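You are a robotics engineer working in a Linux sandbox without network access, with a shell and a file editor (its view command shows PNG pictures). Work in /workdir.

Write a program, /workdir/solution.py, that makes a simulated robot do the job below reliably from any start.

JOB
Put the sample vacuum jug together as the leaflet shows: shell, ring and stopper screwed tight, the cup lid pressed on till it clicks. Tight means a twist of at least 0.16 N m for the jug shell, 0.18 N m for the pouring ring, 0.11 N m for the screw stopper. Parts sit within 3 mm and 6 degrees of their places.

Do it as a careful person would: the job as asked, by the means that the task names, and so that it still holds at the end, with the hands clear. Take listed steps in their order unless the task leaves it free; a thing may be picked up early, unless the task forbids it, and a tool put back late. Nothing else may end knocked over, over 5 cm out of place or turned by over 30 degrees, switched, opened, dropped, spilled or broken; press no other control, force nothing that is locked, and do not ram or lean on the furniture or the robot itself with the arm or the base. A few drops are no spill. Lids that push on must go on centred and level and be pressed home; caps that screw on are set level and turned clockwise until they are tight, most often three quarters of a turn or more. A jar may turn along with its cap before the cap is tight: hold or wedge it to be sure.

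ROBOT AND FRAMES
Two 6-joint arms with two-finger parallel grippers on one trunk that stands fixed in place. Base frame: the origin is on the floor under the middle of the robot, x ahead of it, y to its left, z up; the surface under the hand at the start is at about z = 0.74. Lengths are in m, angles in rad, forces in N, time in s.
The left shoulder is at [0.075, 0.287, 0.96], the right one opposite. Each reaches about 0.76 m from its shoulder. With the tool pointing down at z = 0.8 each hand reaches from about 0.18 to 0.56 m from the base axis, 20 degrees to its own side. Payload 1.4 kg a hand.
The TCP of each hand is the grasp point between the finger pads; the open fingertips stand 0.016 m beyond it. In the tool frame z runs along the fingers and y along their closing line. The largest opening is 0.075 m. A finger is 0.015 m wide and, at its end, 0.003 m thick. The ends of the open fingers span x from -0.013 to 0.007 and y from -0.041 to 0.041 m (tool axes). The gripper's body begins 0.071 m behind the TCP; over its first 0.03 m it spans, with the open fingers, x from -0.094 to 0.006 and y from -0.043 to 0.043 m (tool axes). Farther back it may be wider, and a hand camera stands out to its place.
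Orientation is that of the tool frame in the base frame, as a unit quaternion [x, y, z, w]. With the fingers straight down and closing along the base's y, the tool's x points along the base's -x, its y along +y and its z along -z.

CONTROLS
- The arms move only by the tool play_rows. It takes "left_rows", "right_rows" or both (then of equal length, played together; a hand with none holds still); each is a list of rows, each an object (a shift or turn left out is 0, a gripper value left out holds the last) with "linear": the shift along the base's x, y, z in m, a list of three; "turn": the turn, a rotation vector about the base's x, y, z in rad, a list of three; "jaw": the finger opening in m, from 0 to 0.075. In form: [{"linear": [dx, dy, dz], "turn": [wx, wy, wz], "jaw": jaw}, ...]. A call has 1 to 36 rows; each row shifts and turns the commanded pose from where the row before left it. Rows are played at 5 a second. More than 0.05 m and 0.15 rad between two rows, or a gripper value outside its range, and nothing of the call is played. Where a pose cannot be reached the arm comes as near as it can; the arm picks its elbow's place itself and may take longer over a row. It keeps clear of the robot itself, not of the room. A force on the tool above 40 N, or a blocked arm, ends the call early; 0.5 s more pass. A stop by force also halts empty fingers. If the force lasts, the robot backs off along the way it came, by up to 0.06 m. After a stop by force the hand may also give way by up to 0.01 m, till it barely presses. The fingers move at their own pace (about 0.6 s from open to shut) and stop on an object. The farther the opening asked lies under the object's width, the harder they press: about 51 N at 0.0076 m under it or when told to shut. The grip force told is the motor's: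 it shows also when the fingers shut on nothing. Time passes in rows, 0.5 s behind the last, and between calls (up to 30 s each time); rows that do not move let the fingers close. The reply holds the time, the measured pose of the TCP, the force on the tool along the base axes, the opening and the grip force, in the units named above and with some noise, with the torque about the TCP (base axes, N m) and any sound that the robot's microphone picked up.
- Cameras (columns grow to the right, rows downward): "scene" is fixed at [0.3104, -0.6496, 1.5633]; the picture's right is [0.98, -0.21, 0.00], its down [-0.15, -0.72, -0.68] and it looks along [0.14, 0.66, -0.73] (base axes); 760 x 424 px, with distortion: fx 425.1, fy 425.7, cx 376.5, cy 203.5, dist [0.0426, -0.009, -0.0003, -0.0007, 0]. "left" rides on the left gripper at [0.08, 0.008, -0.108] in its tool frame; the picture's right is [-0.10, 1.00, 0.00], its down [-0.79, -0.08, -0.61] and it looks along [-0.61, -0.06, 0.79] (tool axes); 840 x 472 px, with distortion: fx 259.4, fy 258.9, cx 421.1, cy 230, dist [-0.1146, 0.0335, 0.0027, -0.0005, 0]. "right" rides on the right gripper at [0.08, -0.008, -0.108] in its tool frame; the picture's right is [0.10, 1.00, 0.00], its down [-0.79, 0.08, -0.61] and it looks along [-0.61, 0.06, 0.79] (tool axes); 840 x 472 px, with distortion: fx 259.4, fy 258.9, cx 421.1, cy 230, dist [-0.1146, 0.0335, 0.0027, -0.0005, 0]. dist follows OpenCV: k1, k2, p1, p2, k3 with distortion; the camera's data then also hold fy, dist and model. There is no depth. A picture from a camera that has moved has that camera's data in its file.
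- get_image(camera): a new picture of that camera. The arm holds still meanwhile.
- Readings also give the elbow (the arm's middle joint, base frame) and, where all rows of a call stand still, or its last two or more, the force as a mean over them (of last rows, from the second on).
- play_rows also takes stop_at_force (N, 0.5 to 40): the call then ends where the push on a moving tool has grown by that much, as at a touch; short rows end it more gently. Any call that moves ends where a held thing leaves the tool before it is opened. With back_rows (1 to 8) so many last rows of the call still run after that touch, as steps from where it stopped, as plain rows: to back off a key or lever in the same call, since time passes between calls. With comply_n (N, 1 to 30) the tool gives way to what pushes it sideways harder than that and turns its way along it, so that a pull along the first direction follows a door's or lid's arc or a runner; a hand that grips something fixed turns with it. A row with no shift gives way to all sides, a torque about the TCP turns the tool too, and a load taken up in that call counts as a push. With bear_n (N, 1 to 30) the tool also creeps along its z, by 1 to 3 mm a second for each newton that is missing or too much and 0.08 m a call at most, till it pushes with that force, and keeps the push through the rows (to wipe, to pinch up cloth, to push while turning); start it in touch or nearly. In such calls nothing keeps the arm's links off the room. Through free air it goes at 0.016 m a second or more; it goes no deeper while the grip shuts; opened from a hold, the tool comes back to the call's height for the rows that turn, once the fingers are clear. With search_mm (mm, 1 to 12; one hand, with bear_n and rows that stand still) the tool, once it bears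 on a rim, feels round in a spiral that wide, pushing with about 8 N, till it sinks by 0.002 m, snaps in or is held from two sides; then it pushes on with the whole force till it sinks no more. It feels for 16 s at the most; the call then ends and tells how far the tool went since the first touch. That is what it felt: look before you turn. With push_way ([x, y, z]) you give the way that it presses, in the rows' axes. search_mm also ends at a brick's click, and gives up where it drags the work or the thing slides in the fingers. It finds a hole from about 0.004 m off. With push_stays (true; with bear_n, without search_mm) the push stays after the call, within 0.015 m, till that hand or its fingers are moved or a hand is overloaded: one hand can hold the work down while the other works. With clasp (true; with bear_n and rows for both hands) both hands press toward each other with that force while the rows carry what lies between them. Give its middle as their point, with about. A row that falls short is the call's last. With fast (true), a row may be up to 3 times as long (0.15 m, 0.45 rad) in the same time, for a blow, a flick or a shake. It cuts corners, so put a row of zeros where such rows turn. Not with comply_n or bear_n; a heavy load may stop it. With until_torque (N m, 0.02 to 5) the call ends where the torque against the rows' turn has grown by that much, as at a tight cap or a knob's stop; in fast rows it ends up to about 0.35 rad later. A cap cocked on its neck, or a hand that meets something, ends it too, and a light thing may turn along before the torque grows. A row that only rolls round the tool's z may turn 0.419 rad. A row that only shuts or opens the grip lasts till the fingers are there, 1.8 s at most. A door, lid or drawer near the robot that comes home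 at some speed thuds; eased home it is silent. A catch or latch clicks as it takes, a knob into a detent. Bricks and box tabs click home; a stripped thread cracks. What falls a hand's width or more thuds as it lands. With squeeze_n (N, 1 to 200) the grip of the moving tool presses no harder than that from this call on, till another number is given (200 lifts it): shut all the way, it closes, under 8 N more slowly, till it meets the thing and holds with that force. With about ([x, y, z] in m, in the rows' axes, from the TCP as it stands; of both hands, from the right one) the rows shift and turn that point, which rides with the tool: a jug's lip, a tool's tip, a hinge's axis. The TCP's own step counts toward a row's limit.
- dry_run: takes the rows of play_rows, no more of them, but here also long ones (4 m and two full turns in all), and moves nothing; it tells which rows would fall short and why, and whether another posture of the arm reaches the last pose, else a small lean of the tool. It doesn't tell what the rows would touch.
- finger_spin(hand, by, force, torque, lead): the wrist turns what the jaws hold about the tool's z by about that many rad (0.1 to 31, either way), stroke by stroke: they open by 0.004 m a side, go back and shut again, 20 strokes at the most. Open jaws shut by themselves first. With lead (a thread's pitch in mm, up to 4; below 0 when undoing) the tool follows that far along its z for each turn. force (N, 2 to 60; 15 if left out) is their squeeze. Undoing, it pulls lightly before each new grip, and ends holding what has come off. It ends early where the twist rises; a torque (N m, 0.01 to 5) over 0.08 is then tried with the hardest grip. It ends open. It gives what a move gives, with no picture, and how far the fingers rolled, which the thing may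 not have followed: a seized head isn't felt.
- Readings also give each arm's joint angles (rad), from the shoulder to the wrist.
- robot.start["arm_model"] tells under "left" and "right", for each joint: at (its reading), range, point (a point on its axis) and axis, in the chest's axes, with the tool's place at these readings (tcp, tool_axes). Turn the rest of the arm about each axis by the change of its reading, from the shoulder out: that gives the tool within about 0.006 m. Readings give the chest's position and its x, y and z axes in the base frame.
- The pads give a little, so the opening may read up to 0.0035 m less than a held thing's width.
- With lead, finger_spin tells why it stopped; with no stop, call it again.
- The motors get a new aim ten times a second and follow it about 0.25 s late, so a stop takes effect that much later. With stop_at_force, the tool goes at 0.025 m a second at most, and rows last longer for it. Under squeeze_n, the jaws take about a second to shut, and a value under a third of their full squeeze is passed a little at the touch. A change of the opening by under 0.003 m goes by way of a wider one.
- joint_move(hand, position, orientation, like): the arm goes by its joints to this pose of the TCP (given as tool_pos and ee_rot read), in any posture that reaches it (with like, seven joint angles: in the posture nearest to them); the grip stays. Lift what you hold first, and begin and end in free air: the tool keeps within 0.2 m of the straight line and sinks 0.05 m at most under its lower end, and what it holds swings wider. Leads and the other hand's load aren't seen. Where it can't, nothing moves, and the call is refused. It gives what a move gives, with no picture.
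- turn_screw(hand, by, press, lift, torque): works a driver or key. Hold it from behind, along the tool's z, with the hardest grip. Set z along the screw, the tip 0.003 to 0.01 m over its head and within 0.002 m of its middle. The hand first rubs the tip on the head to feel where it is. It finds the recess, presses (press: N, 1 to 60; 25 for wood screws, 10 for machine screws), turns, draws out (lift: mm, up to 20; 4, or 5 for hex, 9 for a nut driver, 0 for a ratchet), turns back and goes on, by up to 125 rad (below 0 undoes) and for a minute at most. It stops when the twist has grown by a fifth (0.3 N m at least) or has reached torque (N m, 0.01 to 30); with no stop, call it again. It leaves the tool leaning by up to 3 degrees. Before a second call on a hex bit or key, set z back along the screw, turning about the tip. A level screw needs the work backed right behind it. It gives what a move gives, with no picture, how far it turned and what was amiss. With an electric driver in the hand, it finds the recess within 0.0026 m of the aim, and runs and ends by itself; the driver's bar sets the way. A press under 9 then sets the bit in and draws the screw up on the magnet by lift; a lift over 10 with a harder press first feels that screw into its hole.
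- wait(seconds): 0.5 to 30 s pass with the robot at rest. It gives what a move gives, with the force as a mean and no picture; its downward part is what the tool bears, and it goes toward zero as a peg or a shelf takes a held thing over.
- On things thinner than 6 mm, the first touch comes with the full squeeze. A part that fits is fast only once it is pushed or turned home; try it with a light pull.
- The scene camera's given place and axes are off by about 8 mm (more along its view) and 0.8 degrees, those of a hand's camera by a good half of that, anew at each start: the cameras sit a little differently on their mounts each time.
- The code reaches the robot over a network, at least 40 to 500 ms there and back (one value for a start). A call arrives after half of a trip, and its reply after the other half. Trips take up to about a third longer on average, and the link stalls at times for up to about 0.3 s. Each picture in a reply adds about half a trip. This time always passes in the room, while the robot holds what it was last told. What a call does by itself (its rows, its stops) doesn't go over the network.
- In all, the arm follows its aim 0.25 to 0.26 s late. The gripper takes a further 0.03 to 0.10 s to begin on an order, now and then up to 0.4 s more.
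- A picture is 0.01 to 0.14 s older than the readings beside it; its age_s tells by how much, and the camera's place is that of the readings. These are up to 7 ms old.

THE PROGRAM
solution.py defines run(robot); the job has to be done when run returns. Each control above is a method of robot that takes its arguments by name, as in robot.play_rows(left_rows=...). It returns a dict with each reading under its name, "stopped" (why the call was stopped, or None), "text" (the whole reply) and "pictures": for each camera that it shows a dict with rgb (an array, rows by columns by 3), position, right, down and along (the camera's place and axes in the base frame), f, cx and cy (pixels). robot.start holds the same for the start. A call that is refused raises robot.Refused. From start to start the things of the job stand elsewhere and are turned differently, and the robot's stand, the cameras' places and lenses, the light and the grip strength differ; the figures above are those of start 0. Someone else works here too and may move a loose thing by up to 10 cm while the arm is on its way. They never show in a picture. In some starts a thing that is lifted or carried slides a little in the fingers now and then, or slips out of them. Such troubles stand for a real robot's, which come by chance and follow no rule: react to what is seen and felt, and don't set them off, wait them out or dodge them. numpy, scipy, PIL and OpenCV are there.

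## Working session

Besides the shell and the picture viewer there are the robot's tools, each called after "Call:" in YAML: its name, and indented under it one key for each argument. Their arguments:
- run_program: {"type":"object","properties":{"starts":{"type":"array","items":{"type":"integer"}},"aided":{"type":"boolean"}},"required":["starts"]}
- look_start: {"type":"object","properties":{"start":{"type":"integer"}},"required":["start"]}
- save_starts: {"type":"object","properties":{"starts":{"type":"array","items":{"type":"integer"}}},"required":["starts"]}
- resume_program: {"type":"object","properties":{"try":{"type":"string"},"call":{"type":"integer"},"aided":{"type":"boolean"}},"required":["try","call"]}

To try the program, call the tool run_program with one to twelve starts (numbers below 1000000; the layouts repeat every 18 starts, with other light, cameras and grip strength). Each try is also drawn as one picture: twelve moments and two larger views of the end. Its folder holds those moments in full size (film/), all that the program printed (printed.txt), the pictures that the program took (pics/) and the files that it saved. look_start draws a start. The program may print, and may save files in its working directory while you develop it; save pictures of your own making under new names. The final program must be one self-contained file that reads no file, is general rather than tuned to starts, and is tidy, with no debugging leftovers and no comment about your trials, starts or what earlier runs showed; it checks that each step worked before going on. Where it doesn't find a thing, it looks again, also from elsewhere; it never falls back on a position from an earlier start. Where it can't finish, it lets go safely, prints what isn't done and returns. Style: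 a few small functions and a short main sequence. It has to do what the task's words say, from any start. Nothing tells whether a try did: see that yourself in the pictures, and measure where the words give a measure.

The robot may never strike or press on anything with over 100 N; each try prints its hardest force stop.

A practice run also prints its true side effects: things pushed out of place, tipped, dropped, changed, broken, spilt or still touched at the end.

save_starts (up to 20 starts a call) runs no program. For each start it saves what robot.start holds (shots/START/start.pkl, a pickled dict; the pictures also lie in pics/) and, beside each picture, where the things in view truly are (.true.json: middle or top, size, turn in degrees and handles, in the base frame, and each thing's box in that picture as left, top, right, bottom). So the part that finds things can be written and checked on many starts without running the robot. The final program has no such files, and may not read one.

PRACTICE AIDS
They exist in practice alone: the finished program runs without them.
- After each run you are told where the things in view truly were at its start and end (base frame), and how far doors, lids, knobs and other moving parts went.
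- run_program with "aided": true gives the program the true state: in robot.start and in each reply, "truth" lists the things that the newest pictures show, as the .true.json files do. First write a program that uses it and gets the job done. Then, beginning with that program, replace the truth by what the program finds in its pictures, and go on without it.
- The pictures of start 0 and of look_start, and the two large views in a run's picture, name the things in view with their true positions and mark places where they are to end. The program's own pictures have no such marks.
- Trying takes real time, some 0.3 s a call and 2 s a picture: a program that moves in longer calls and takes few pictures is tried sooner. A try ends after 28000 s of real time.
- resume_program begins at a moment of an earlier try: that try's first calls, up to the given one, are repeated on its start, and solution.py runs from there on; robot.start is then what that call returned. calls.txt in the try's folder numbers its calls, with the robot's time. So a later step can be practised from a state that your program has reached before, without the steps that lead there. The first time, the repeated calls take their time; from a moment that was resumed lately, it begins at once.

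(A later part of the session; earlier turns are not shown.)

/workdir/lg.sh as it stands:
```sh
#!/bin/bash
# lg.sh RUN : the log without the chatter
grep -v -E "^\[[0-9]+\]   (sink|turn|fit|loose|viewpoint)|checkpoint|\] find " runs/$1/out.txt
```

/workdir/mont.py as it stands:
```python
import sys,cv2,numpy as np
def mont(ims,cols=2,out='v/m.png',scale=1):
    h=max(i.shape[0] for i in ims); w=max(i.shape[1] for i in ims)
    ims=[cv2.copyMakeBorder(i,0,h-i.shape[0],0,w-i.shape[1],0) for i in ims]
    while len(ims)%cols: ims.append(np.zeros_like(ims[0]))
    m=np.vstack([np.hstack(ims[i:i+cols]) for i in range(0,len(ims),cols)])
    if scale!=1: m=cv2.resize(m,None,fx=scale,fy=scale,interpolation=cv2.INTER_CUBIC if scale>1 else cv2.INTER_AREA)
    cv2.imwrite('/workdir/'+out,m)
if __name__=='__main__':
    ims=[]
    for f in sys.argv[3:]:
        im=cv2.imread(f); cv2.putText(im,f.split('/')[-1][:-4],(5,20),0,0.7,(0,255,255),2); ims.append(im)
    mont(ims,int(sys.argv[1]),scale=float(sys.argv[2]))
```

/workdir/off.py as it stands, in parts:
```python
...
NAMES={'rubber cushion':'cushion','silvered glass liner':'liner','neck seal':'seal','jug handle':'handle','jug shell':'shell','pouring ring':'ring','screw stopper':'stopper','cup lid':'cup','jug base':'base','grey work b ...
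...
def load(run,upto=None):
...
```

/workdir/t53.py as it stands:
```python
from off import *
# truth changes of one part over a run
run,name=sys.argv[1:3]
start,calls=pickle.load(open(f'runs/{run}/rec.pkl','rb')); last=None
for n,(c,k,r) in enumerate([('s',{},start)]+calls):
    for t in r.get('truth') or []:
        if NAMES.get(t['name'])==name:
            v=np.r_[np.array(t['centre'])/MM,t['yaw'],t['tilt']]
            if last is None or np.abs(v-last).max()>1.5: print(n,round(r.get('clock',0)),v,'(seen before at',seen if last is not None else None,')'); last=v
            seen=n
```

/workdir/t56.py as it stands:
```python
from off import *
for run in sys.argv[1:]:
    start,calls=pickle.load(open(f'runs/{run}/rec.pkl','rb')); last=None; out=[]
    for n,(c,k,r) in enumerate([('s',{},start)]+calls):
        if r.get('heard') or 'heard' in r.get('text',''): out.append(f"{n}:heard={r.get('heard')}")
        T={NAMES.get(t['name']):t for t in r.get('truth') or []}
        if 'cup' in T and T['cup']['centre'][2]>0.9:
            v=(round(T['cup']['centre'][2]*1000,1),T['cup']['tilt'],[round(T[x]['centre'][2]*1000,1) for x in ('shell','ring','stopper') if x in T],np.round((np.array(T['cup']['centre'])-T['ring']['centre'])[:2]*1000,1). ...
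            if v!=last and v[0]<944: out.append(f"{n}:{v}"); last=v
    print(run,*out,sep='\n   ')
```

```bash
cd /workdir; python3 t56.py 020_start90 020_start93 020_start98 020_start91 020_start94 018_start77 | cut -c1-150; cat > t77.py <<'E'
from off import *
run,a,b=sys.argv[1],int(sys.argv[2]),int(sys.argv[3])
start,calls=pickle.load(open(f'runs/{run}/rec.pkl','rb'))
for n in range(a,b+1):
    c,k,r=calls[n-1]
    h='left' if 'left_rows' in k or k.get('camera')=='left' else 'right'
    T={NAMES.get(t['name']):t for t in r.get('truth') or []}
    print(n,c,h,len(k.get(h+'_rows',[])),r.get('clock'),r.get(h+'_tool_pos'),r.get(h+'_contact_force'),r.get(h+'_width'),r.get('heard'),T.get('cup',{}).get('centre'))
E
python3 t77.py 020_start98 842 861; python3 t77.py 020_start90 932 941; python3 t77.py 020_start93 870 879
```

```text
020_start90
   922:(942.0, 1, [834.0, 917.0, 925.0], [1.0, 0.0])
   923:(941.0, 1, [834.0, 917.0, 925.0], [1.0, 0.0])
   924:(941.0, 2, [834.0, 917.0, 925.0], [1.0, 0.0])
   926:(941.0, 2, [834.0, 917.0, 925.0], [0.0, 0.0])
   927:(941.0, 2, [834.0, 917.0, 925.0], [0.0, -1.0])
   928:(941.0, 0, [834.0, 917.0, 925.0], [0.0, 0.0])
   935:(940.0, 0, [834.0, 917.0, 925.0], [0.0, 0.0])
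   936:(940.0, 0, [834.0, 917.0, 925.0], [1.0, 0.0])
   937:heard=snap
   937:(941.0, 0, [834.0, 917.0, 925.0], [1.0, 0.0])
   939:(940.0, 0, [834.0, 917.0, 925.0], [0.0, 0.0])
   941:(940.0, 0, [834.0, 917.0, 925.0], [1.0, 0.0])
   944:(940.0, 0, [834.0, 917.0, 925.0], [1.0, -1.0])
   945:(941.0, 0, [834.0, 917.0, 925.0], [1.0, 0.0])
020_start93
   872:(943.0, 0, [834.0, 917.0, 925.0], [0.0, 0.0])
   873:(940.0, 0, [834.0, 917.0, 925.0], [0.0, 0.0])
   876:heard=snap
   876:(941.0, 0, [834.0, 917.0, 925.0], [0.0, 0.0])
   885:(940.0, 0, [834.0, 917.0, 925.0], [0.0, 0.0])
   890:(940.0, 0, [834.0, 917.0, 925.0], [0.0, -1.0])
   892:(940.0, 0, [834.0, 917.0, 925.0], [0.0, 0.0])
   898:(940.0, 0, [834.0, 917.0, 925.0], [-1.0, 0.0])
   900:(941.0, 0, [834.0, 917.0, 925.0], [-1.0, 0.0])
   938:(940.0, 0, [834.0, 917.0, 925.0], [-1.0, 0.0])
   939:(940.0, 0, [834.0, 917.0, 925.0], [0.0, 0.0])
   946:(940.0, 0, [834.0, 917.0, 925.0], [0.0, -1.0])
   947:(940.0, 0, [834.0, 917.0, 925.0], [0.0, 0.0])
   949:(940.0, 0, [834.0, 917.0, 925.0], [-1.0, 0.0])
   950:(940.0, 0, [834.0, 917.0, 925.0], [0.0, -1.0])
   951:(940.0, 0, [834.0, 917.0, 925.0], [0.0, 0.0])
   953:(941.0, 0, [834.0, 917.0, 925.0], [0.0, 0.0])
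   994:(940.0, 0, [834.0, 917.0, 925.0], [0.0, 0.0])
   999:(940.0, 0, [834.0, 917.0, 925.0], [-1.0, 0.0])
   1004:(940.0, 0, [834.0, 917.0, 925.0], [-1.0, -1.0])
   1005:(940.0, 0, [834.0, 917.0, 925.0], [-1.0, 0.0])
   1007:(941.0, 0, [834.0, 917.0, 925.0], [0.0, 0.0])
   1008:(941.0, 0, [834.0, 917.0, 925.0], [-1.0, 0.0])
   1044:(940.0, 0, [834.0, 917.0, 925.0], [-1.0, 0.0])
   1048:(940.0, 0, [834.0, 917.0, 925.0], [-1.0, -1.0])
   1050:(940.0, 0, [834.0, 917.0, 925.0], [-1.0, 0.0])
   1059:(941.0, 0, [834.0, 917.0, 925.0], [-1.0, 0.0])
   1098:(940.0, 0, [834.0, 917.0, 925.0], [-1.0, 0.0])
   1102:(940.0, 0, [834.0, 917.0, 925.0], [0.0, 0.0])
   1106:(940.0, 0, [834.0, 917.0, 925.0], [0.0, -1.0])
   1107:(940.0, 0, [834.0, 917.0, 925.0], [0.0, 0.0])
   1112:(940.0, 0, [834.0, 917.0, 925.0], [0.0, -1.0])
   1113:(941.0, 0, [834.0, 917.0, 925.0], [0.0, 0.0])
   1152:(940.0, 0, [834.0, 917.0, 925.0], [0.0, 0.0])
   1160:(940.0, 0, [834.0, 917.0, 925.0], [0.0, -1.0])
   1161:(940.0, 0, [834.0, 917.0, 925.0], [0.0, 0.0])
   1163:(940.0, 0, [834.0, 917.0, 925.0], [0.0, -1.0])
   1164:(941.0, 0, [834.0, 917.0, 925.0], [0.0, 0.0])
   1166:(941.0, 0, [834.0, 917.0, 925.0], [0.0, -1.0])
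   1202:(940.0, 0, [834.0, 917.0, 925.0], [0.0, 0.0])
   1203:(940.0, 0, [834.0, 917.0, 925.0], [0.0, -1.0])
   1204:(940.0, 0, [834.0, 917.0, 925.0], [0.0, 0.0])
   1217:(941.0, 0, [834.0, 917.0, 925.0], [0.0, 0.0])
020_start98
   842:(943.0, 1, [834.0, 917.0, 925.0], [0.0, 0.0])
   843:(941.0, 1, [834.0, 917.0, 925.0], [0.0, 0.0])
   844:(940.0, 1, [834.0, 917.0, 925.0], [0.0, 0.0])
   845:(941.0, 1, [834.0, 917.0, 925.0], [0.0, 0.0])
   846:(941.0, 0, [834.0, 917.0, 925.0], [0.0, 0.0])
   853:heard=snap
   859:(940.0, 0, [834.0, 917.0, 925.0], [0.0, 0.0])
   865:(941.0, 0, [834.0, 917.0, 925.0], [0.0, 0.0])
020_start91
   790:(943.0, 1, [834.0, 917.0, 925.0], [-1.0, 0.0])
   791:(942.0, 1, [834.0, 917.0, 925.0], [0.0, 0.0])
   792:(941.0, 1, [834.0, 917.0, 925.0], [0.0, 0.0])
   793:(940.0, 1, [834.0, 917.0, 925.0], [0.0, 1.0])
   794:(941.0, 1, [834.0, 917.0, 925.0], [0.0, 0.0])
   795:(941.0, 0, [834.0, 917.0, 925.0], [0.0, 1.0])
   803:(940.0, 0, [834.0, 917.0, 925.0], [0.0, 1.0])
   804:(940.0, 0, [834.0, 917.0, 925.0], [0.0, 0.0])
   806:heard=snap
   806:(939.0, 0, [834.0, 917.0, 925.0], [0.0, 0.0])
020_start94
   921:(942.0, 2, [834.0, 917.0, 925.0], [-1.0, 0.0])
   922:(941.0, 2, [834.0, 917.0, 925.0], [-1.0, 0.0])
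   924:(941.0, 2, [834.0, 917.0, 925.0], [0.0, 1.0])
   925:(941.0, 2, [834.0, 917.0, 925.0], [-1.0, 0.0])
   926:(941.0, 0, [834.0, 917.0, 925.0], [0.0, 0.0])
   936:(940.0, 0, [834.0, 917.0, 925.0], [0.0, 0.0])
   939:(940.0, 2, [834.0, 917.0, 925.0], [-1.0, 1.0])
   940:heard=snap
   940:(939.0, 0, [834.0, 917.0, 925.0], [0.0, 0.0])
018_start77
   841:(941.0, 0, [834.0, 917.0, 925.0], [0.0, 0.0])
   842:(940.0, 0, [834.0, 917.0, 925.0], [0.0, 0.0])
   846:heard=snap
   846:(941.0, 0, [834.0, 917.0, 925.0], [0.0, 0.0])
   857:(940.0, 0, [834.0, 917.0, 925.0], [0.0, 0.0])
   859:(941.0, 0, [834.0, 917.0, 925.0], [0.0, 0.0])
842 play_rows right 1 1253.3 [0.2605, 0.0052, 0.9592] [0.3, -0.5, 0.2] 0.0529 None [0.262, 0.006, 0.943]
843 play_rows right 1 1254.2 [0.2607, 0.005, 0.9575] [-0.1, 0.7, 2.4] 0.0529 None [0.262, 0.006, 0.941]
844 play_rows right 1 1255.0 [0.2605, 0.0054, 0.9573] [0.8, 1.4, 4.1] 0.0529 None [0.262, 0.006, 0.94]
845 play_rows right 1 1255.8 [0.2604, 0.0045, 0.9578] [1.0, 3.1, 2.2] 0.0529 None [0.262, 0.006, 0.941]
846 play_rows right 4 1257.2 [0.2598, 0.0038, 0.9566] [-1.1, -0.3, -0.3] 0.0577 None [0.262, 0.006, 0.941]
847 play_rows right 1 1258.2 [0.2592, 0.0034, 0.9559] [0.4, 0.0, -1.2] 0.0747 None [0.262, 0.006, 0.941]
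848 play_rows right 3 1259.5 [0.2512, -0.0106, 1.0011] [0.5, 0.9, 0.7] 0.0747 None [0.262, 0.006, 0.941]
849 get_image right 0 None None None None None [0.262, 0.006, 0.941]
850 play_rows right 18 1264.1 [0.2028, -0.5176, 1.0218] [1.4, -0.3, 0.7] 0.0747 None [0.262, 0.006, 0.941]
851 play_rows left 18 1268.6 [0.261, 0.0027, 0.9941] [-0.8, 1.5, 0.2] 0.0278 None [0.262, 0.006, 0.941]
852 get_image left 0 None None None None None [0.262, 0.006, 0.941]
853 play_rows left 1 1269.9 [0.2613, 0.0017, 0.9791] [0.9, -0.4, 0.8] 0.0278 snap [0.262, 0.006, 0.941]
854 play_rows left 1 1270.7 [0.2618, 0.0014, 0.9799] [-1.0, 0.8, -0.8] 0.0278 None [0.262, 0.006, 0.941]
855 play_rows left 1 1271.5 [0.2624, 0.0005, 0.9825] [-0.7, 1.1, -0.8] 0.0278 None [0.262, 0.006, 0.941]
856 play_rows left 1 1272.3 [0.264, -0.0007, 0.9846] [-0.5, 0.0, -0.4] 0.0278 None [0.262, 0.006, 0.941]
857 play_rows left 1 1273.2 [0.2647, -0.0003, 0.9843] [0.4, -0.7, 0.5] 0.0278 None [0.262, 0.006, 0.941]
858 play_rows left 1 1274.0 [0.2644, -0.0005, 0.9845] [-0.2, 0.4, 0.6] 0.0278 None [0.262, 0.006, 0.941]
859 play_rows left 2 1275.0 [0.2625, 0.0011, 0.9783] [-0.6, -0.3, 2.5] 0.0278 None [0.262, 0.006, 0.94]
860 play_rows left 2 1276.1 [0.2619, 0.0012, 0.9779] [1.6, 0.6, 5.6] 0.0278 None [0.262, 0.006, 0.94]
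861 play_rows left 2 1277.1 [0.2623, 0.0017, 0.9772] [0.0, -0.2, 7.9] 0.0278 None [0.262, 0.006, 0.94]
932 play_rows right 21 1314.8 [0.203, -0.5156, 1.022] [0.1, -0.1, 1.2] 0.0749 None [0.28, 0.052, 0.941]
933 play_rows left 16 1318.9 [0.2757, 0.0495, 0.9909] [1.2, -0.4, 0.2] 0.0274 None [0.28, 0.052, 0.941]
934 get_image left 0 None None None None None [0.28, 0.052, 0.941]
935 play_rows left 1 1320.1 [0.2765, 0.0491, 0.9772] [-1.3, 1.4, 4.8] 0.0276 None [0.281, 0.052, 0.94]
936 play_rows left 1 1320.9 [0.2762, 0.0481, 0.9774] [0.0, 0.0, 0.0] 0.0274 None [0.281, 0.052, 0.94]
937 play_rows left 1 1321.7 [0.2777, 0.0436, 0.9797] [-0.5, -0.1, -0.2] 0.0274 snap [0.281, 0.052, 0.941]
938 play_rows left 1 1322.5 [0.2775, 0.0436, 0.9817] [0.6, 0.0, 0.0] 0.0274 None [0.281, 0.052, 0.941]
939 play_rows left 2 1323.4 [0.2778, 0.0448, 0.9772] [1.6, -0.5, 3.5] 0.0274 None [0.281, 0.052, 0.94]
940 play_rows left 2 1324.4 [0.2776, 0.0448, 0.9768] [-0.9, -1.1, 6.1] 0.0274 None [0.281, 0.052, 0.94]
941 play_rows left 1 1325.2 [0.2776, 0.045, 0.9763] [0.4, 0.2, 8.6] 0.0274 None [0.281, 0.052, 0.94]
870 play_rows right 1 1487.1 [0.2618, -0.0131, 0.9662] [0.6, 0.2, 0.2] 0.0528 None [0.269, -0.02, 0.947]
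871 play_rows right 1 1488.2 [0.2622, -0.0136, 0.9636] [0.0, -0.8, -0.1] 0.0528 None [0.269, -0.02, 0.944]
872 play_rows right 1 1489.2 [0.2615, -0.0127, 0.9628] [0.9, 0.0, -0.7] 0.0528 None [0.269, -0.02, 0.943]
873 play_rows right 1 1490.2 [0.262, -0.0134, 0.96] [0.1, 0.3, 1.2] 0.0528 None [0.269, -0.02, 0.94]
874 play_rows right 1 1491.2 [0.2619, -0.0132, 0.9598] [0.8, -0.8, 3.3] 0.0528 None [0.269, -0.02, 0.94]
875 play_rows right 1 1492.3 [0.2619, -0.0136, 0.9598] [0.3, 0.3, 0.8] 0.0528 None [0.269, -0.02, 0.94]
876 play_rows right 4 1494.1 [0.2617, -0.014, 0.9601] [-0.6, -0.3, 0.2] 0.0578 snap [0.269, -0.02, 0.941]
877 play_rows right 1 1495.4 [0.2614, -0.0143, 0.9593] [-0.6, 0.1, 0.1] 0.0749 None [0.269, -0.02, 0.941]
878 play_rows right 3 1496.8 [0.2555, -0.0234, 1.0063] [-0.3, -0.7, 0.2] 0.0749 None [0.269, -0.02, 0.941]
879 get_image right 0 None None None None None [0.269, -0.02, 0.941]
```

```bash
cd /workdir; python3 - <<'E'
import pickle
for run,ns in (('020_start98',(852,853,867)),('020_start91',(805,806,811)),('020_start93',(876,))):
    start,calls=pickle.load(open(f'runs/{run}/rec.pkl','rb'))
    for n in ns:
        c,k,r=calls[n-1]
        print(run,n,[t for t in r.get('truth') or [] if t['name']=='cup lid'])
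        if r.get('heard'): print(r['text']); print(list(r))
E
ls runs/020_start98; grep -h HEARD runs/0{14,16,17,18,20}_*/out.txt | awk '{$1="";print}' | sort | uniq -c
```

```text
020_start98 852 [{'name': 'cup lid', 'centre': [0.262, 0.006, 0.941], 'size': [0.054, 0.054, 0.034], 'yaw': -166.0, 'tilt': 0, 'foot_top_z': [0.924, 0.958]}]
020_start98 853 [{'name': 'cup lid', 'centre': [0.262, 0.006, 0.941], 'size': [0.054, 0.054, 0.034], 'yaw': -166.0, 'tilt': 0, 'foot_top_z': [0.923, 0.958]}]
clock: 1269.9
left_tool_pos: [0.2613, 0.0017, 0.9791]
left_ee_rot: [0.478, 0.867, -0.06, 0.124]
left_contact_force: [0.9, -0.4, 0.8]
left_moment: [0.02, 0.06, 0.0]
left_width: 0.0278
left_grasp_force: 0.1
left_joint angles: [0.984, 0.246, 0.0, 1.541, 1.079, 1.58, -0.024]
left_elbow: [0.1071, 0.23, 1.216]
right_tool_pos: [0.2027, -0.5176, 1.0216]
right_ee_rot: [0.25, 0.964, -0.058, 0.075]
right_contact_force: [1.0, 0.1, -0.4]
right_moment: [0.04, 0.02, -0.03]
right_width: 0.0747
right_grasp_force: 0.0
right_joint angles: [-0.923, -0.056, 0.0, 1.702, 1.307, 1.567, -0.417]
right_elbow: [0.0629, -0.304, 1.2239]
left joints allow a turn about the tool's z of: [2.094, -2.094]
chest position: [0.0, -0.0001, 0.9601]
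chest axes: [[1.0, 0.0, 0.0], [0.0, 1.0, 0.0], [0.0, 0.0, 1.0]]
heard: snap
['stopped', 'text', 'clock', 'left_tool_pos', 'left_ee_rot', 'left_contact_force', 'left_moment', 'left_width', 'left_grasp_force', 'left_joint angles', 'left_elbow', 'right_tool_pos', 'right_ee_rot', 'right_contact_force', 'right_moment', 'right_width', 'right_grasp_force', 'right_joint angles', 'right_elbow', "left joints allow a turn about the tool's z of", 'chest position', 'chest axes', 'heard', 'truth']
020_start98 867 [{'name': 'cup lid', 'centre': [0.262, 0.006, 0.941], 'size': [0.054, 0.054, 0.034], 'yaw': -166.0, 'tilt': 0, 'foot_top_z': [0.924, 0.958]}]
020_start91 805 [{'name': 'cup lid', 'centre': [0.261, -0.029, 0.94], 'size': [0.054, 0.054, 0.034], 'yaw': 16.0, 'tilt': 0, 'foot_top_z': [0.923, 0.957]}]
020_start91 806 [{'name': 'cup lid', 'centre': [0.261, -0.029, 0.939], 'size': [0.054, 0.054, 0.034], 'yaw': 16.0, 'tilt': 0, 'foot_top_z': [0.922, 0.956]}]
clock: 1131.5
left_tool_pos: [0.1989, 0.5174, 1.0161]
left_ee_rot: [-0.245, 0.964, 0.062, 0.076]
left_contact_force: [0.7, 0.8, -1.6]
left_moment: [0.0, 0.01, -0.01]
left_width: 0.0516
left_grasp_force: 0.1
left_joint angles: [-0.93, -0.075, 0.0, 1.742, 1.279, 1.571, -0.433]
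left_elbow: [0.0602, 0.3, 1.2231]
right_tool_pos: [0.2645, -0.0323, 0.9721]
right_ee_rot: [-0.444, 0.889, 0.059, 0.097]
right_contact_force: [0.0, 1.0, 10.0]
right_moment: [-0.07, -0.03, -0.02]
right_width: 0.0273
right_grasp_force: 0.1
right_joint angles: [0.909, 0.204, 0.0, 1.616, 1.096, 1.548, -0.014]
right_elbow: [0.105, -0.2419, 1.219]
right joints allow a turn about the tool's z of: [2.094, -2.094]
chest position: [-0.0001, 0.0001, 0.9601]
chest axes: [[1.0, 0.0, 0.0001], [0.0, 1.0, 0.0], [-0.0001, 0.0, 1.0]]
heard: snap
['stopped', 'text', 'clock', 'left_tool_pos', 'left_ee_rot', 'left_contact_force', 'left_moment', 'left_width', 'left_grasp_force', 'left_joint angles', 'left_elbow', 'right_tool_pos', 'right_ee_rot', 'right_contact_force', 'right_moment', 'right_width', 'right_grasp_force', 'right_joint angles', 'right_elbow', "right joints allow a turn about the tool's z of", 'chest position', 'chest axes', 'heard', 'truth']
020_start91 811 [{'name': 'cup lid', 'centre': [0.261, -0.029, 0.939], 'size': [0.054, 0.054, 0.034], 'yaw': 16.0, 'tilt': 0, 'foot_top_z': [0.922, 0.956]}]
020_start93 876 [{'name': 'cup lid', 'centre': [0.269, -0.02, 0.941], 'size': [0.054, 0.054, 0.034], 'yaw': 42.0, 'tilt': 0, 'foot_top_z': [0.924, 0.958]}]
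clock: 1494.1
left_tool_pos: [0.1964, 0.5138, 1.0236]
left_ee_rot: [-0.257, 0.962, 0.058, 0.075]
left_contact_force: [0.9, -0.2, 0.4]
left_mean force: [-0.03, -0.04, -0.28]
left_moment: [0.02, -0.04, -0.05]
left_width: 0.0732
left_grasp_force: 0.1
left_joint angles: [-0.935, -0.079, 0.0, 1.716, 1.318, 1.569, -0.412]
left_elbow: [0.0591, 0.299, 1.2229]
right_tool_pos: [0.2617, -0.014, 0.9601]
right_ee_rot: [-0.415, 0.901, 0.071, 0.106]
right_contact_force: [-0.6, -0.3, 0.2]
right_mean force: [-0.29, -0.04, 0.1]
right_moment: [0.0, -0.01, -0.05]
right_width: 0.0578
right_grasp_force: 0.0
right_joint angles: [0.937, 0.229, 0.0, 1.637, 1.021, 1.55, 0.075]
right_elbow: [0.1071, -0.236, 1.2169]
right joints allow a turn about the tool's z of: [2.094, -2.269]
chest position: [-0.0, -0.0001, 0.96]
chest axes: [[1.0, 0.0, 0.0], [0.0, 1.0, 0.0], [0.0, 0.0, 1.0]]
heard: snap
['stopped', 'text', 'clock', 'left_tool_pos', 'left_ee_rot', 'left_contact_force', 'left_mean force', 'left_moment', 'left_width', 'left_grasp_force', 'left_joint angles', 'left_elbow', 'right_tool_pos', 'right_ee_rot', 'right_contact_force', 'right_mean force', 'right_moment', 'right_width', 'right_grasp_force', 'right_joint angles', 'right_elbow', "right joints allow a turn about the tool's z of", 'chest position', 'chest axes', 'heard', 'truth']
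calls.txt
ck_base_on.pkl
ck_cup_fast.pkl
ck_cup_on.pkl
ck_cushion_on.pkl
ck_handle_on.pkl
ck_liner_on.pkl
ck_ring_fast.pkl
ck_ring_on.pkl
ck_seal_on.pkl
ck_shell_fast.pkl
ck_shell_on.pkl
ck_stock0.pkl
ck_stock1.pkl
ck_stopper_fast.pkl
ck_stopper_on.pkl
ck_trouble0.pkl
film
film.png
keep
out.txt
pics
printed.txt
rec.pkl
solution.py
     28  HEARD snap
      2  HEARD thud
      1  HEARD thud, thud
```

```bash
cd /workdir; python3 - <<'E'
import pickle,glob
for d in sorted(glob.glob('runs/0[12]*_*')):
    try: start,calls=pickle.load(open(f'{d}/rec.pkl','rb'))
    except Exception: continue
    out=[]
    for n,(c,k,r) in enumerate(calls):
        if r.get('heard'):
            h='left' if 'left_rows' in k else 'right'
            z=lambda i:next((t['centre'][2] for t in calls[i][2].get('truth') or [] if t['name']=='cup lid'),None)
            F=[calls[i][2].get(h+'_contact_force',[0,0,0])[2] for i in range(n-3,n+1)]
            out.append(f"{n+1} {r['heard']} F{F} z{[z(i) for i in range(n-3,min(n+3,len(calls)))]} w{r[h+'_width']}")
    if out: print(d[5:],*out,sep='\n    ')
E
```

```text
013_start25
    186 snap F[6.6, 9.2, 11.9, 12.5] z[0.94, 0.94, 0.94, 0.939, 0.939, 0.939] w0.0528
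014_start2
    1128 snap F[3.1, 6.2, 9.5, 11.0] z[0.94, 0.94, 0.94, 0.939, 0.939, 0.939] w0.0
014_start7
    1051 snap F[4.6, 5.3, 9.0, 12.3] z[0.94, 0.94, 0.94, 0.939, 0.939, 0.939] w0.0
016_start40
    917 snap F[5.2, 8.3, 9.4, 12.9] z[0.94, 0.94, 0.94, 0.939, 0.939, 0.939] w0.0
016_start44
    902 snap F[4.4, 6.6, 9.6, 12.1] z[0.94, 0.94, 0.94, 0.939, 0.939, 0.939] w0.0
016_start48
    1461 snap F[22.1, 22.8, 24.1, 28.4] z[0.94, 0.94, 0.94, 0.939, 0.939, 0.939] w0.0
016_start50
    1250 snap F[3.4, 6.2, 7.9, 11.8] z[0.94, 0.94, 0.94, 0.939, 0.939, 0.939] w0.0
017_start57
    191 thud F[-0.4, 0, -0.8, -0.6] z[0.757, 0.757, 0.757, 0.757, 0.757, 0.757] w0.0745
017_start60
    845 snap F[6.3, 6.4, 10.4, 11.8] z[0.94, 0.94, 0.94, 0.939, 0.939, 0.939] w0.0275
018_start72
    920 snap F[4.8, 8.4, 10.9, 12.0] z[0.94, 0.94, 0.94, 0.939, 0.939, 0.939] w0.0277
018_start73
    902 snap F[2.9, 6.1, 8.6, 10.6] z[0.94, 0.94, 0.94, 0.939, 0.939, 0.939] w0.0276
018_start75
    863 snap F[3.2, 5.3, 7.3, 11.2] z[0.94, 0.94, 0.94, 0.939, 0.939, 0.939] w0.0274
018_start77
    846 snap F[3.1, 5.0, 1.3, 0.8] z[0.94, 0.94, 0.94, 0.941, 0.941, 0.941] w0.0573
018_start82
    818 snap F[3.6, 6.1, 9.2, 10.5] z[0.94, 0.94, 0.94, 0.939, 0.939, 0.939] w0.0266
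018_start83
    942 snap F[5.5, 6.2, 10.1, 11.3] z[0.94, 0.94, 0.94, 0.939, 0.939, 0.939] w0.0269
018_start84
    880 snap F[6.0, 7.0, 9.8, 13.8] z[0.94, 0.94, 0.94, 0.939, 0.939, 0.939] w0.0274
018_start85
    979 snap F[5.0, 8.6, 11.2, 13.0] z[0.94, 0.94, 0.94, 0.939, 0.939, 0.939] w0.0277
018_start88
    868 snap F[4.2, 7.6, 10.1, 13.7] z[0.94, 0.94, 0.94, 0.939, 0.939, 0.939] w0.0271
018_start89
    909 snap F[2.9, 6.7, 9.4, 12.2] z[0.94, 0.94, 0.94, 0.939, 0.939, 0.939] w0.0277
019_start87
    104 snap F[4.9, 7.6, 11.1, 13.2] z[0.94, 0.94, 0.94, 0.939, 0.939, 0.939] w0.0272
020_start100
    976 snap F[5.7, 6.7, 9.5, 12.3] z[0.94, 0.94, 0.94, 0.939, 0.939, 0.939] w0.0276
020_start101
    777 thud F[0.0, -1.1, 0, 0.3] z[0.768, 0.814, 0.814, 0.776, 0.767, 0.059] w0.0
    779 thud, thud F[0, 0.3, 0.3, 0.2] z[0.814, 0.776, 0.767, 0.059, 0.019, 0.017] w0.0598
020_start90
    937 snap F[0, 4.8, 0.0, -0.2] z[0.941, 0.94, 0.94, 0.941, 0.941, 0.94] w0.0274
020_start91
    806 snap F[1.9, 4.9, 8.3, 10.0] z[0.94, 0.94, 0.94, 0.939, 0.939, 0.939] w0.0273
020_start92
    820 snap F[3.9, 6.5, 9.9, 11.1] z[0.94, 0.94, 0.94, 0.939, 0.939, 0.939] w0.0279
020_start93
    876 snap F[1.2, 3.3, 0.8, 0.2] z[0.94, 0.94, 0.94, 0.941, 0.941, 0.941] w0.0578
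020_start94
    940 snap F[4.4, 6.6, 9.2, 13.0] z[0.94, 0.94, 0.94, 0.939, 0.939, 0.939] w0.0276
020_start95
    963 snap F[6.6, 9.3, 11.6, 14.5] z[0.94, 0.94, 0.94, 0.939, 0.939, 0.939] w0.0272
020_start96
    979 snap F[5.7, 8.0, 10.3, 11.9] z[0.94, 0.94, 0.94, 0.939, 0.939, 0.939] w0.0276
020_start97
    921 snap F[3.1, 4.6, 8.8, 11.7] z[0.94, 0.94, 0.94, 0.939, 0.939, 0.939] w0.0276
020_start98
    853 snap F[-0.6, 0.2, 0, 0.8] z[0.941, 0.941, 0.941, 0.941, 0.941, 0.941] w0.0278
020_start99
    965 snap F[3.9, 4.8, 8.7, 9.9] z[0.94, 0.94, 0.94, 0.939, 0.939, 0.939] w0.0276
```

```bash
cd /workdir; ./lg.sh 020_start101 | awk '/plan cup/{f=1} f' | head -14 | cut -c1-230; python3 t53.py 020_start101 cup; python3 t77.py 020_start101 768 780; for s in 90 93 95 96 99 100; do echo == $s; ./lg.sh 020_start$s | grep -B2 -E "TROUBLE (no free|the left arm|the fingers)" | cut -c1-330; done
```

```text
[764] plan cup 2000 5 0.78
[766] pick cup right width 0.054 tilt 13 match 0.68 moved [-0.214  2.929 -0.155  0.166  0.113 -0.   ] off truth [-1.516  2.153 -0.156] lean 0.2/0 age 0
[773]  at grasp [ 0.411 -0.512  0.901  0.045 -0.03   0.161] [ 3.1  0.8 -0.5] [-0.836  1.011  0.119  0.073 -0.281 -0.425]
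[774]  closed 0.0528 [0.3 0.2 0. ]
[776]  measure cup 0.55 [-1.063  1.107  1.637  0.797  0.83  -0.011] off truth [-1.43   2.699 -0.282] lean 1.5/1 age 0
[777] HEARD thud
[777] STOP ['clock: 1094.6', 'left_tool_pos: [0.2012, 0.5122, 1.0201]'] [ 0.513  0.578  0.652  1.047  1.642 -0.199]
[777] TROUBLE the right arm was stopped: stopped in row 18 (right hand): the held thing left the tool; the commanded pose is now the measured one
[779] HEARD thud, thud
[814] jug shell 0.77 [-0.109  2.376 -0.865] [-2.191 -0.691 -1.286] lean 1.0/0 age 0
[814] bow [-1.74   0.179 -0.685] lean 0.4/0 age 0
[844] jug shell 0.69 [-0.936  0.255 -0.277] [-2.87  -0.393 -1.563] lean 0.2/0 age 0
[844] bow [-2.224  0.183 -0.701] lean 0.1/0 age 0
[874] jug shell 0.83 [ 0.696  2.559 -0.114] [-2.14   0.176 -1.707] lean 1.4/0 age 0
0 0 [ 537. -143.  766.   92.    0.] (seen before at None )
774 1089 [ 536. -142.  768.   93.    0.] (seen before at 773 )
775 1090 [ 534. -143.  814.   93.    1.] (seen before at 774 )
777 1095 [ 546. -164.  776.   84.   90.] (seen before at 776 )
778 1096 [ 536. -354.  767.   88.   90.] (seen before at 777 )
779 1097 [ 532. -573.   59.  -94.   91.] (seen before at 778 )
780 1098 [ 440. -607.   19.  -20.  176.] (seen before at 779 )
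781 1100 [ 437. -610.   17.  -55.  180.] (seen before at 780 )
768 play_rows right 1 1082.8 [0.5328, -0.1507, 0.8056] [-2.5, -0.4, 0.1] 0.0749 None [0.537, -0.143, 0.766]
769 play_rows right 2 1083.9 [0.5355, -0.1451, 0.7839] [-0.6, 0.2, 0.3] 0.0749 None [0.537, -0.143, 0.766]
770 play_rows right 1 1084.7 [0.5345, -0.1448, 0.7818] [0.4, 0.3, 0.4] 0.0749 None [0.537, -0.143, 0.766]
771 play_rows right 1 1085.5 [0.5328, -0.1461, 0.7792] [0.8, 0.9, -0.6] 0.0749 None [0.537, -0.143, 0.766]
772 play_rows right 1 1086.2 [0.5315, -0.1459, 0.777] [-1.4, 0.3, -0.7] 0.0749 None [0.537, -0.143, 0.766]
773 play_rows right 1 1087.0 [0.5333, -0.145, 0.7808] [3.1, 0.8, -0.5] 0.0749 None [0.537, -0.143, 0.766]
774 play_rows right 1 1088.6 [0.5338, -0.1454, 0.7817] [0.3, 0.2, 0.0] 0.0528 None [0.536, -0.142, 0.768]
775 play_rows right 5 1090.2 [0.532, -0.1458, 0.828] [-0.5, -0.6, -1.1] 0.0528 None [0.534, -0.143, 0.814]
776 get_image right 0 None None None None None [0.534, -0.143, 0.814]
777 play_rows right 28 1094.6 [0.5311, -0.0583, 1.1319] [1.0, 1.2, 0.3] 0.0 thud [0.546, -0.164, 0.776]
778 wait right 0 1096.2 [0.5313, -0.0586, 1.1318] [-0.9, -0.4, -0.6] 0.0 None [0.536, -0.354, 0.767]
779 play_rows left 2 1097.2 [0.2012, 0.5122, 1.0201] [0.5, 0.0, 0.2] 0.0598 thud, thud [0.532, -0.573, 0.059]
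780 play_rows right 1 1098.0 [0.5281, -0.0611, 1.1253] [-1.5, -0.2, -0.2] 0.0 None [0.44, -0.607, 0.019]
== 90
[435]  rests handle 1 40.35051764699693
[441] STOP ['clock: 657.7', 'left_tool_pos: [0.27, 0.077, 0.9387]'] [ 1.372  0.305  2.955 -1.556  2.541 -1.45 ]
[441] TROUBLE the left arm was stopped: a pose is out of reach
== 93
[221]  closed 0.0509 [-1.2 -0.2  0.6]
[223]  measure shell 0.6 [-0.407  0.532 -0.033  0.335 -0.086  0.037] off truth [-2.206 -0.338 -0.443] lean 6.5/6 age 0
[226] TROUBLE no free way for the arm
== 95
[602]  rests ring 0 5.773583716919828
[606] STOP ['clock: 990.4', 'left_tool_pos: [0.2754, -0.0019, 0.9816]'] [0.947 0.61  1.023 1.528 1.573 0.045]
[606] TROUBLE the left arm was stopped: a pose is out of reach
== 96
[91] pick liner left width 0.0345 tilt 39 match 0.59 moved [ 1.126  5.072 -5.802  0.079  2.431  2.024] off truth [ 0.696  2.352 -2.277] lean 88.2/91 age 0
[101] STOP ['clock: 228.1', 'left_tool_pos: [0.1964, 0.2627, 0.7893]'] [0.508 0.564 2.248 0.915 1.946 0.73 ]
[101] TROUBLE the left arm was stopped: stopped in row 1 (left hand): the held thing left the tool; the commanded pose is now the measured one
--
[322]  jug seal 3 [0.49 0.63] [-1.577  0.316 -0.03 ]
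[322]  aligned shell est [  0.583   0.815 187.941] true [1. 1.] (mid est [2.106 0.229]) ages 0,0 off truth [-1.827  1.257  0.421] lean 1.0/1 age 0
[334] TROUBLE no free way for the arm
== 99
[99]  closed 0.0346 [-0.3 -0.1 -0.1]
[101]  measure liner 0.43 [ 0.192  0.425  0.223  0.285 -0.624 -0.01 ] off truth [ 0.451  0.444 -0.753] lean 0.5/1 age 0
[104] TROUBLE no free way for the arm
--
[164]  closed 0.0346 [-0.5  0.3 -0.2]
[166]  measure liner 0.42 [ 0.921  0.186  0.921 -0.057 -0.484 -0.015] off truth [ 0.463  0.721 -0.312] lean 0.4/1 age 0
[169] TROUBLE no free way for the arm
--
[547]  rests handle 0 0.08106961301734827
[551] STOP ['clock: 969.2', 'left_tool_pos: [0.3328, -0.0138, 0.8641]'] [ 0.705  0.539  2.705 -1.541  1.129 -0.225]
[551] TROUBLE the left arm was stopped: a pose is out of reach
== 100
[64]  at grasp [-0.377 -0.089  0.075 -0.006 -0.058 -0.022] [-1.  -2.4  0.6] [-0.352 -0.46  -1.431 -0.324  0.077 -0.021]
[65]  closed 0.0 [-0.1 -0.7 -0.6]
[65] TROUBLE the fingers have not shut on the cushion
```

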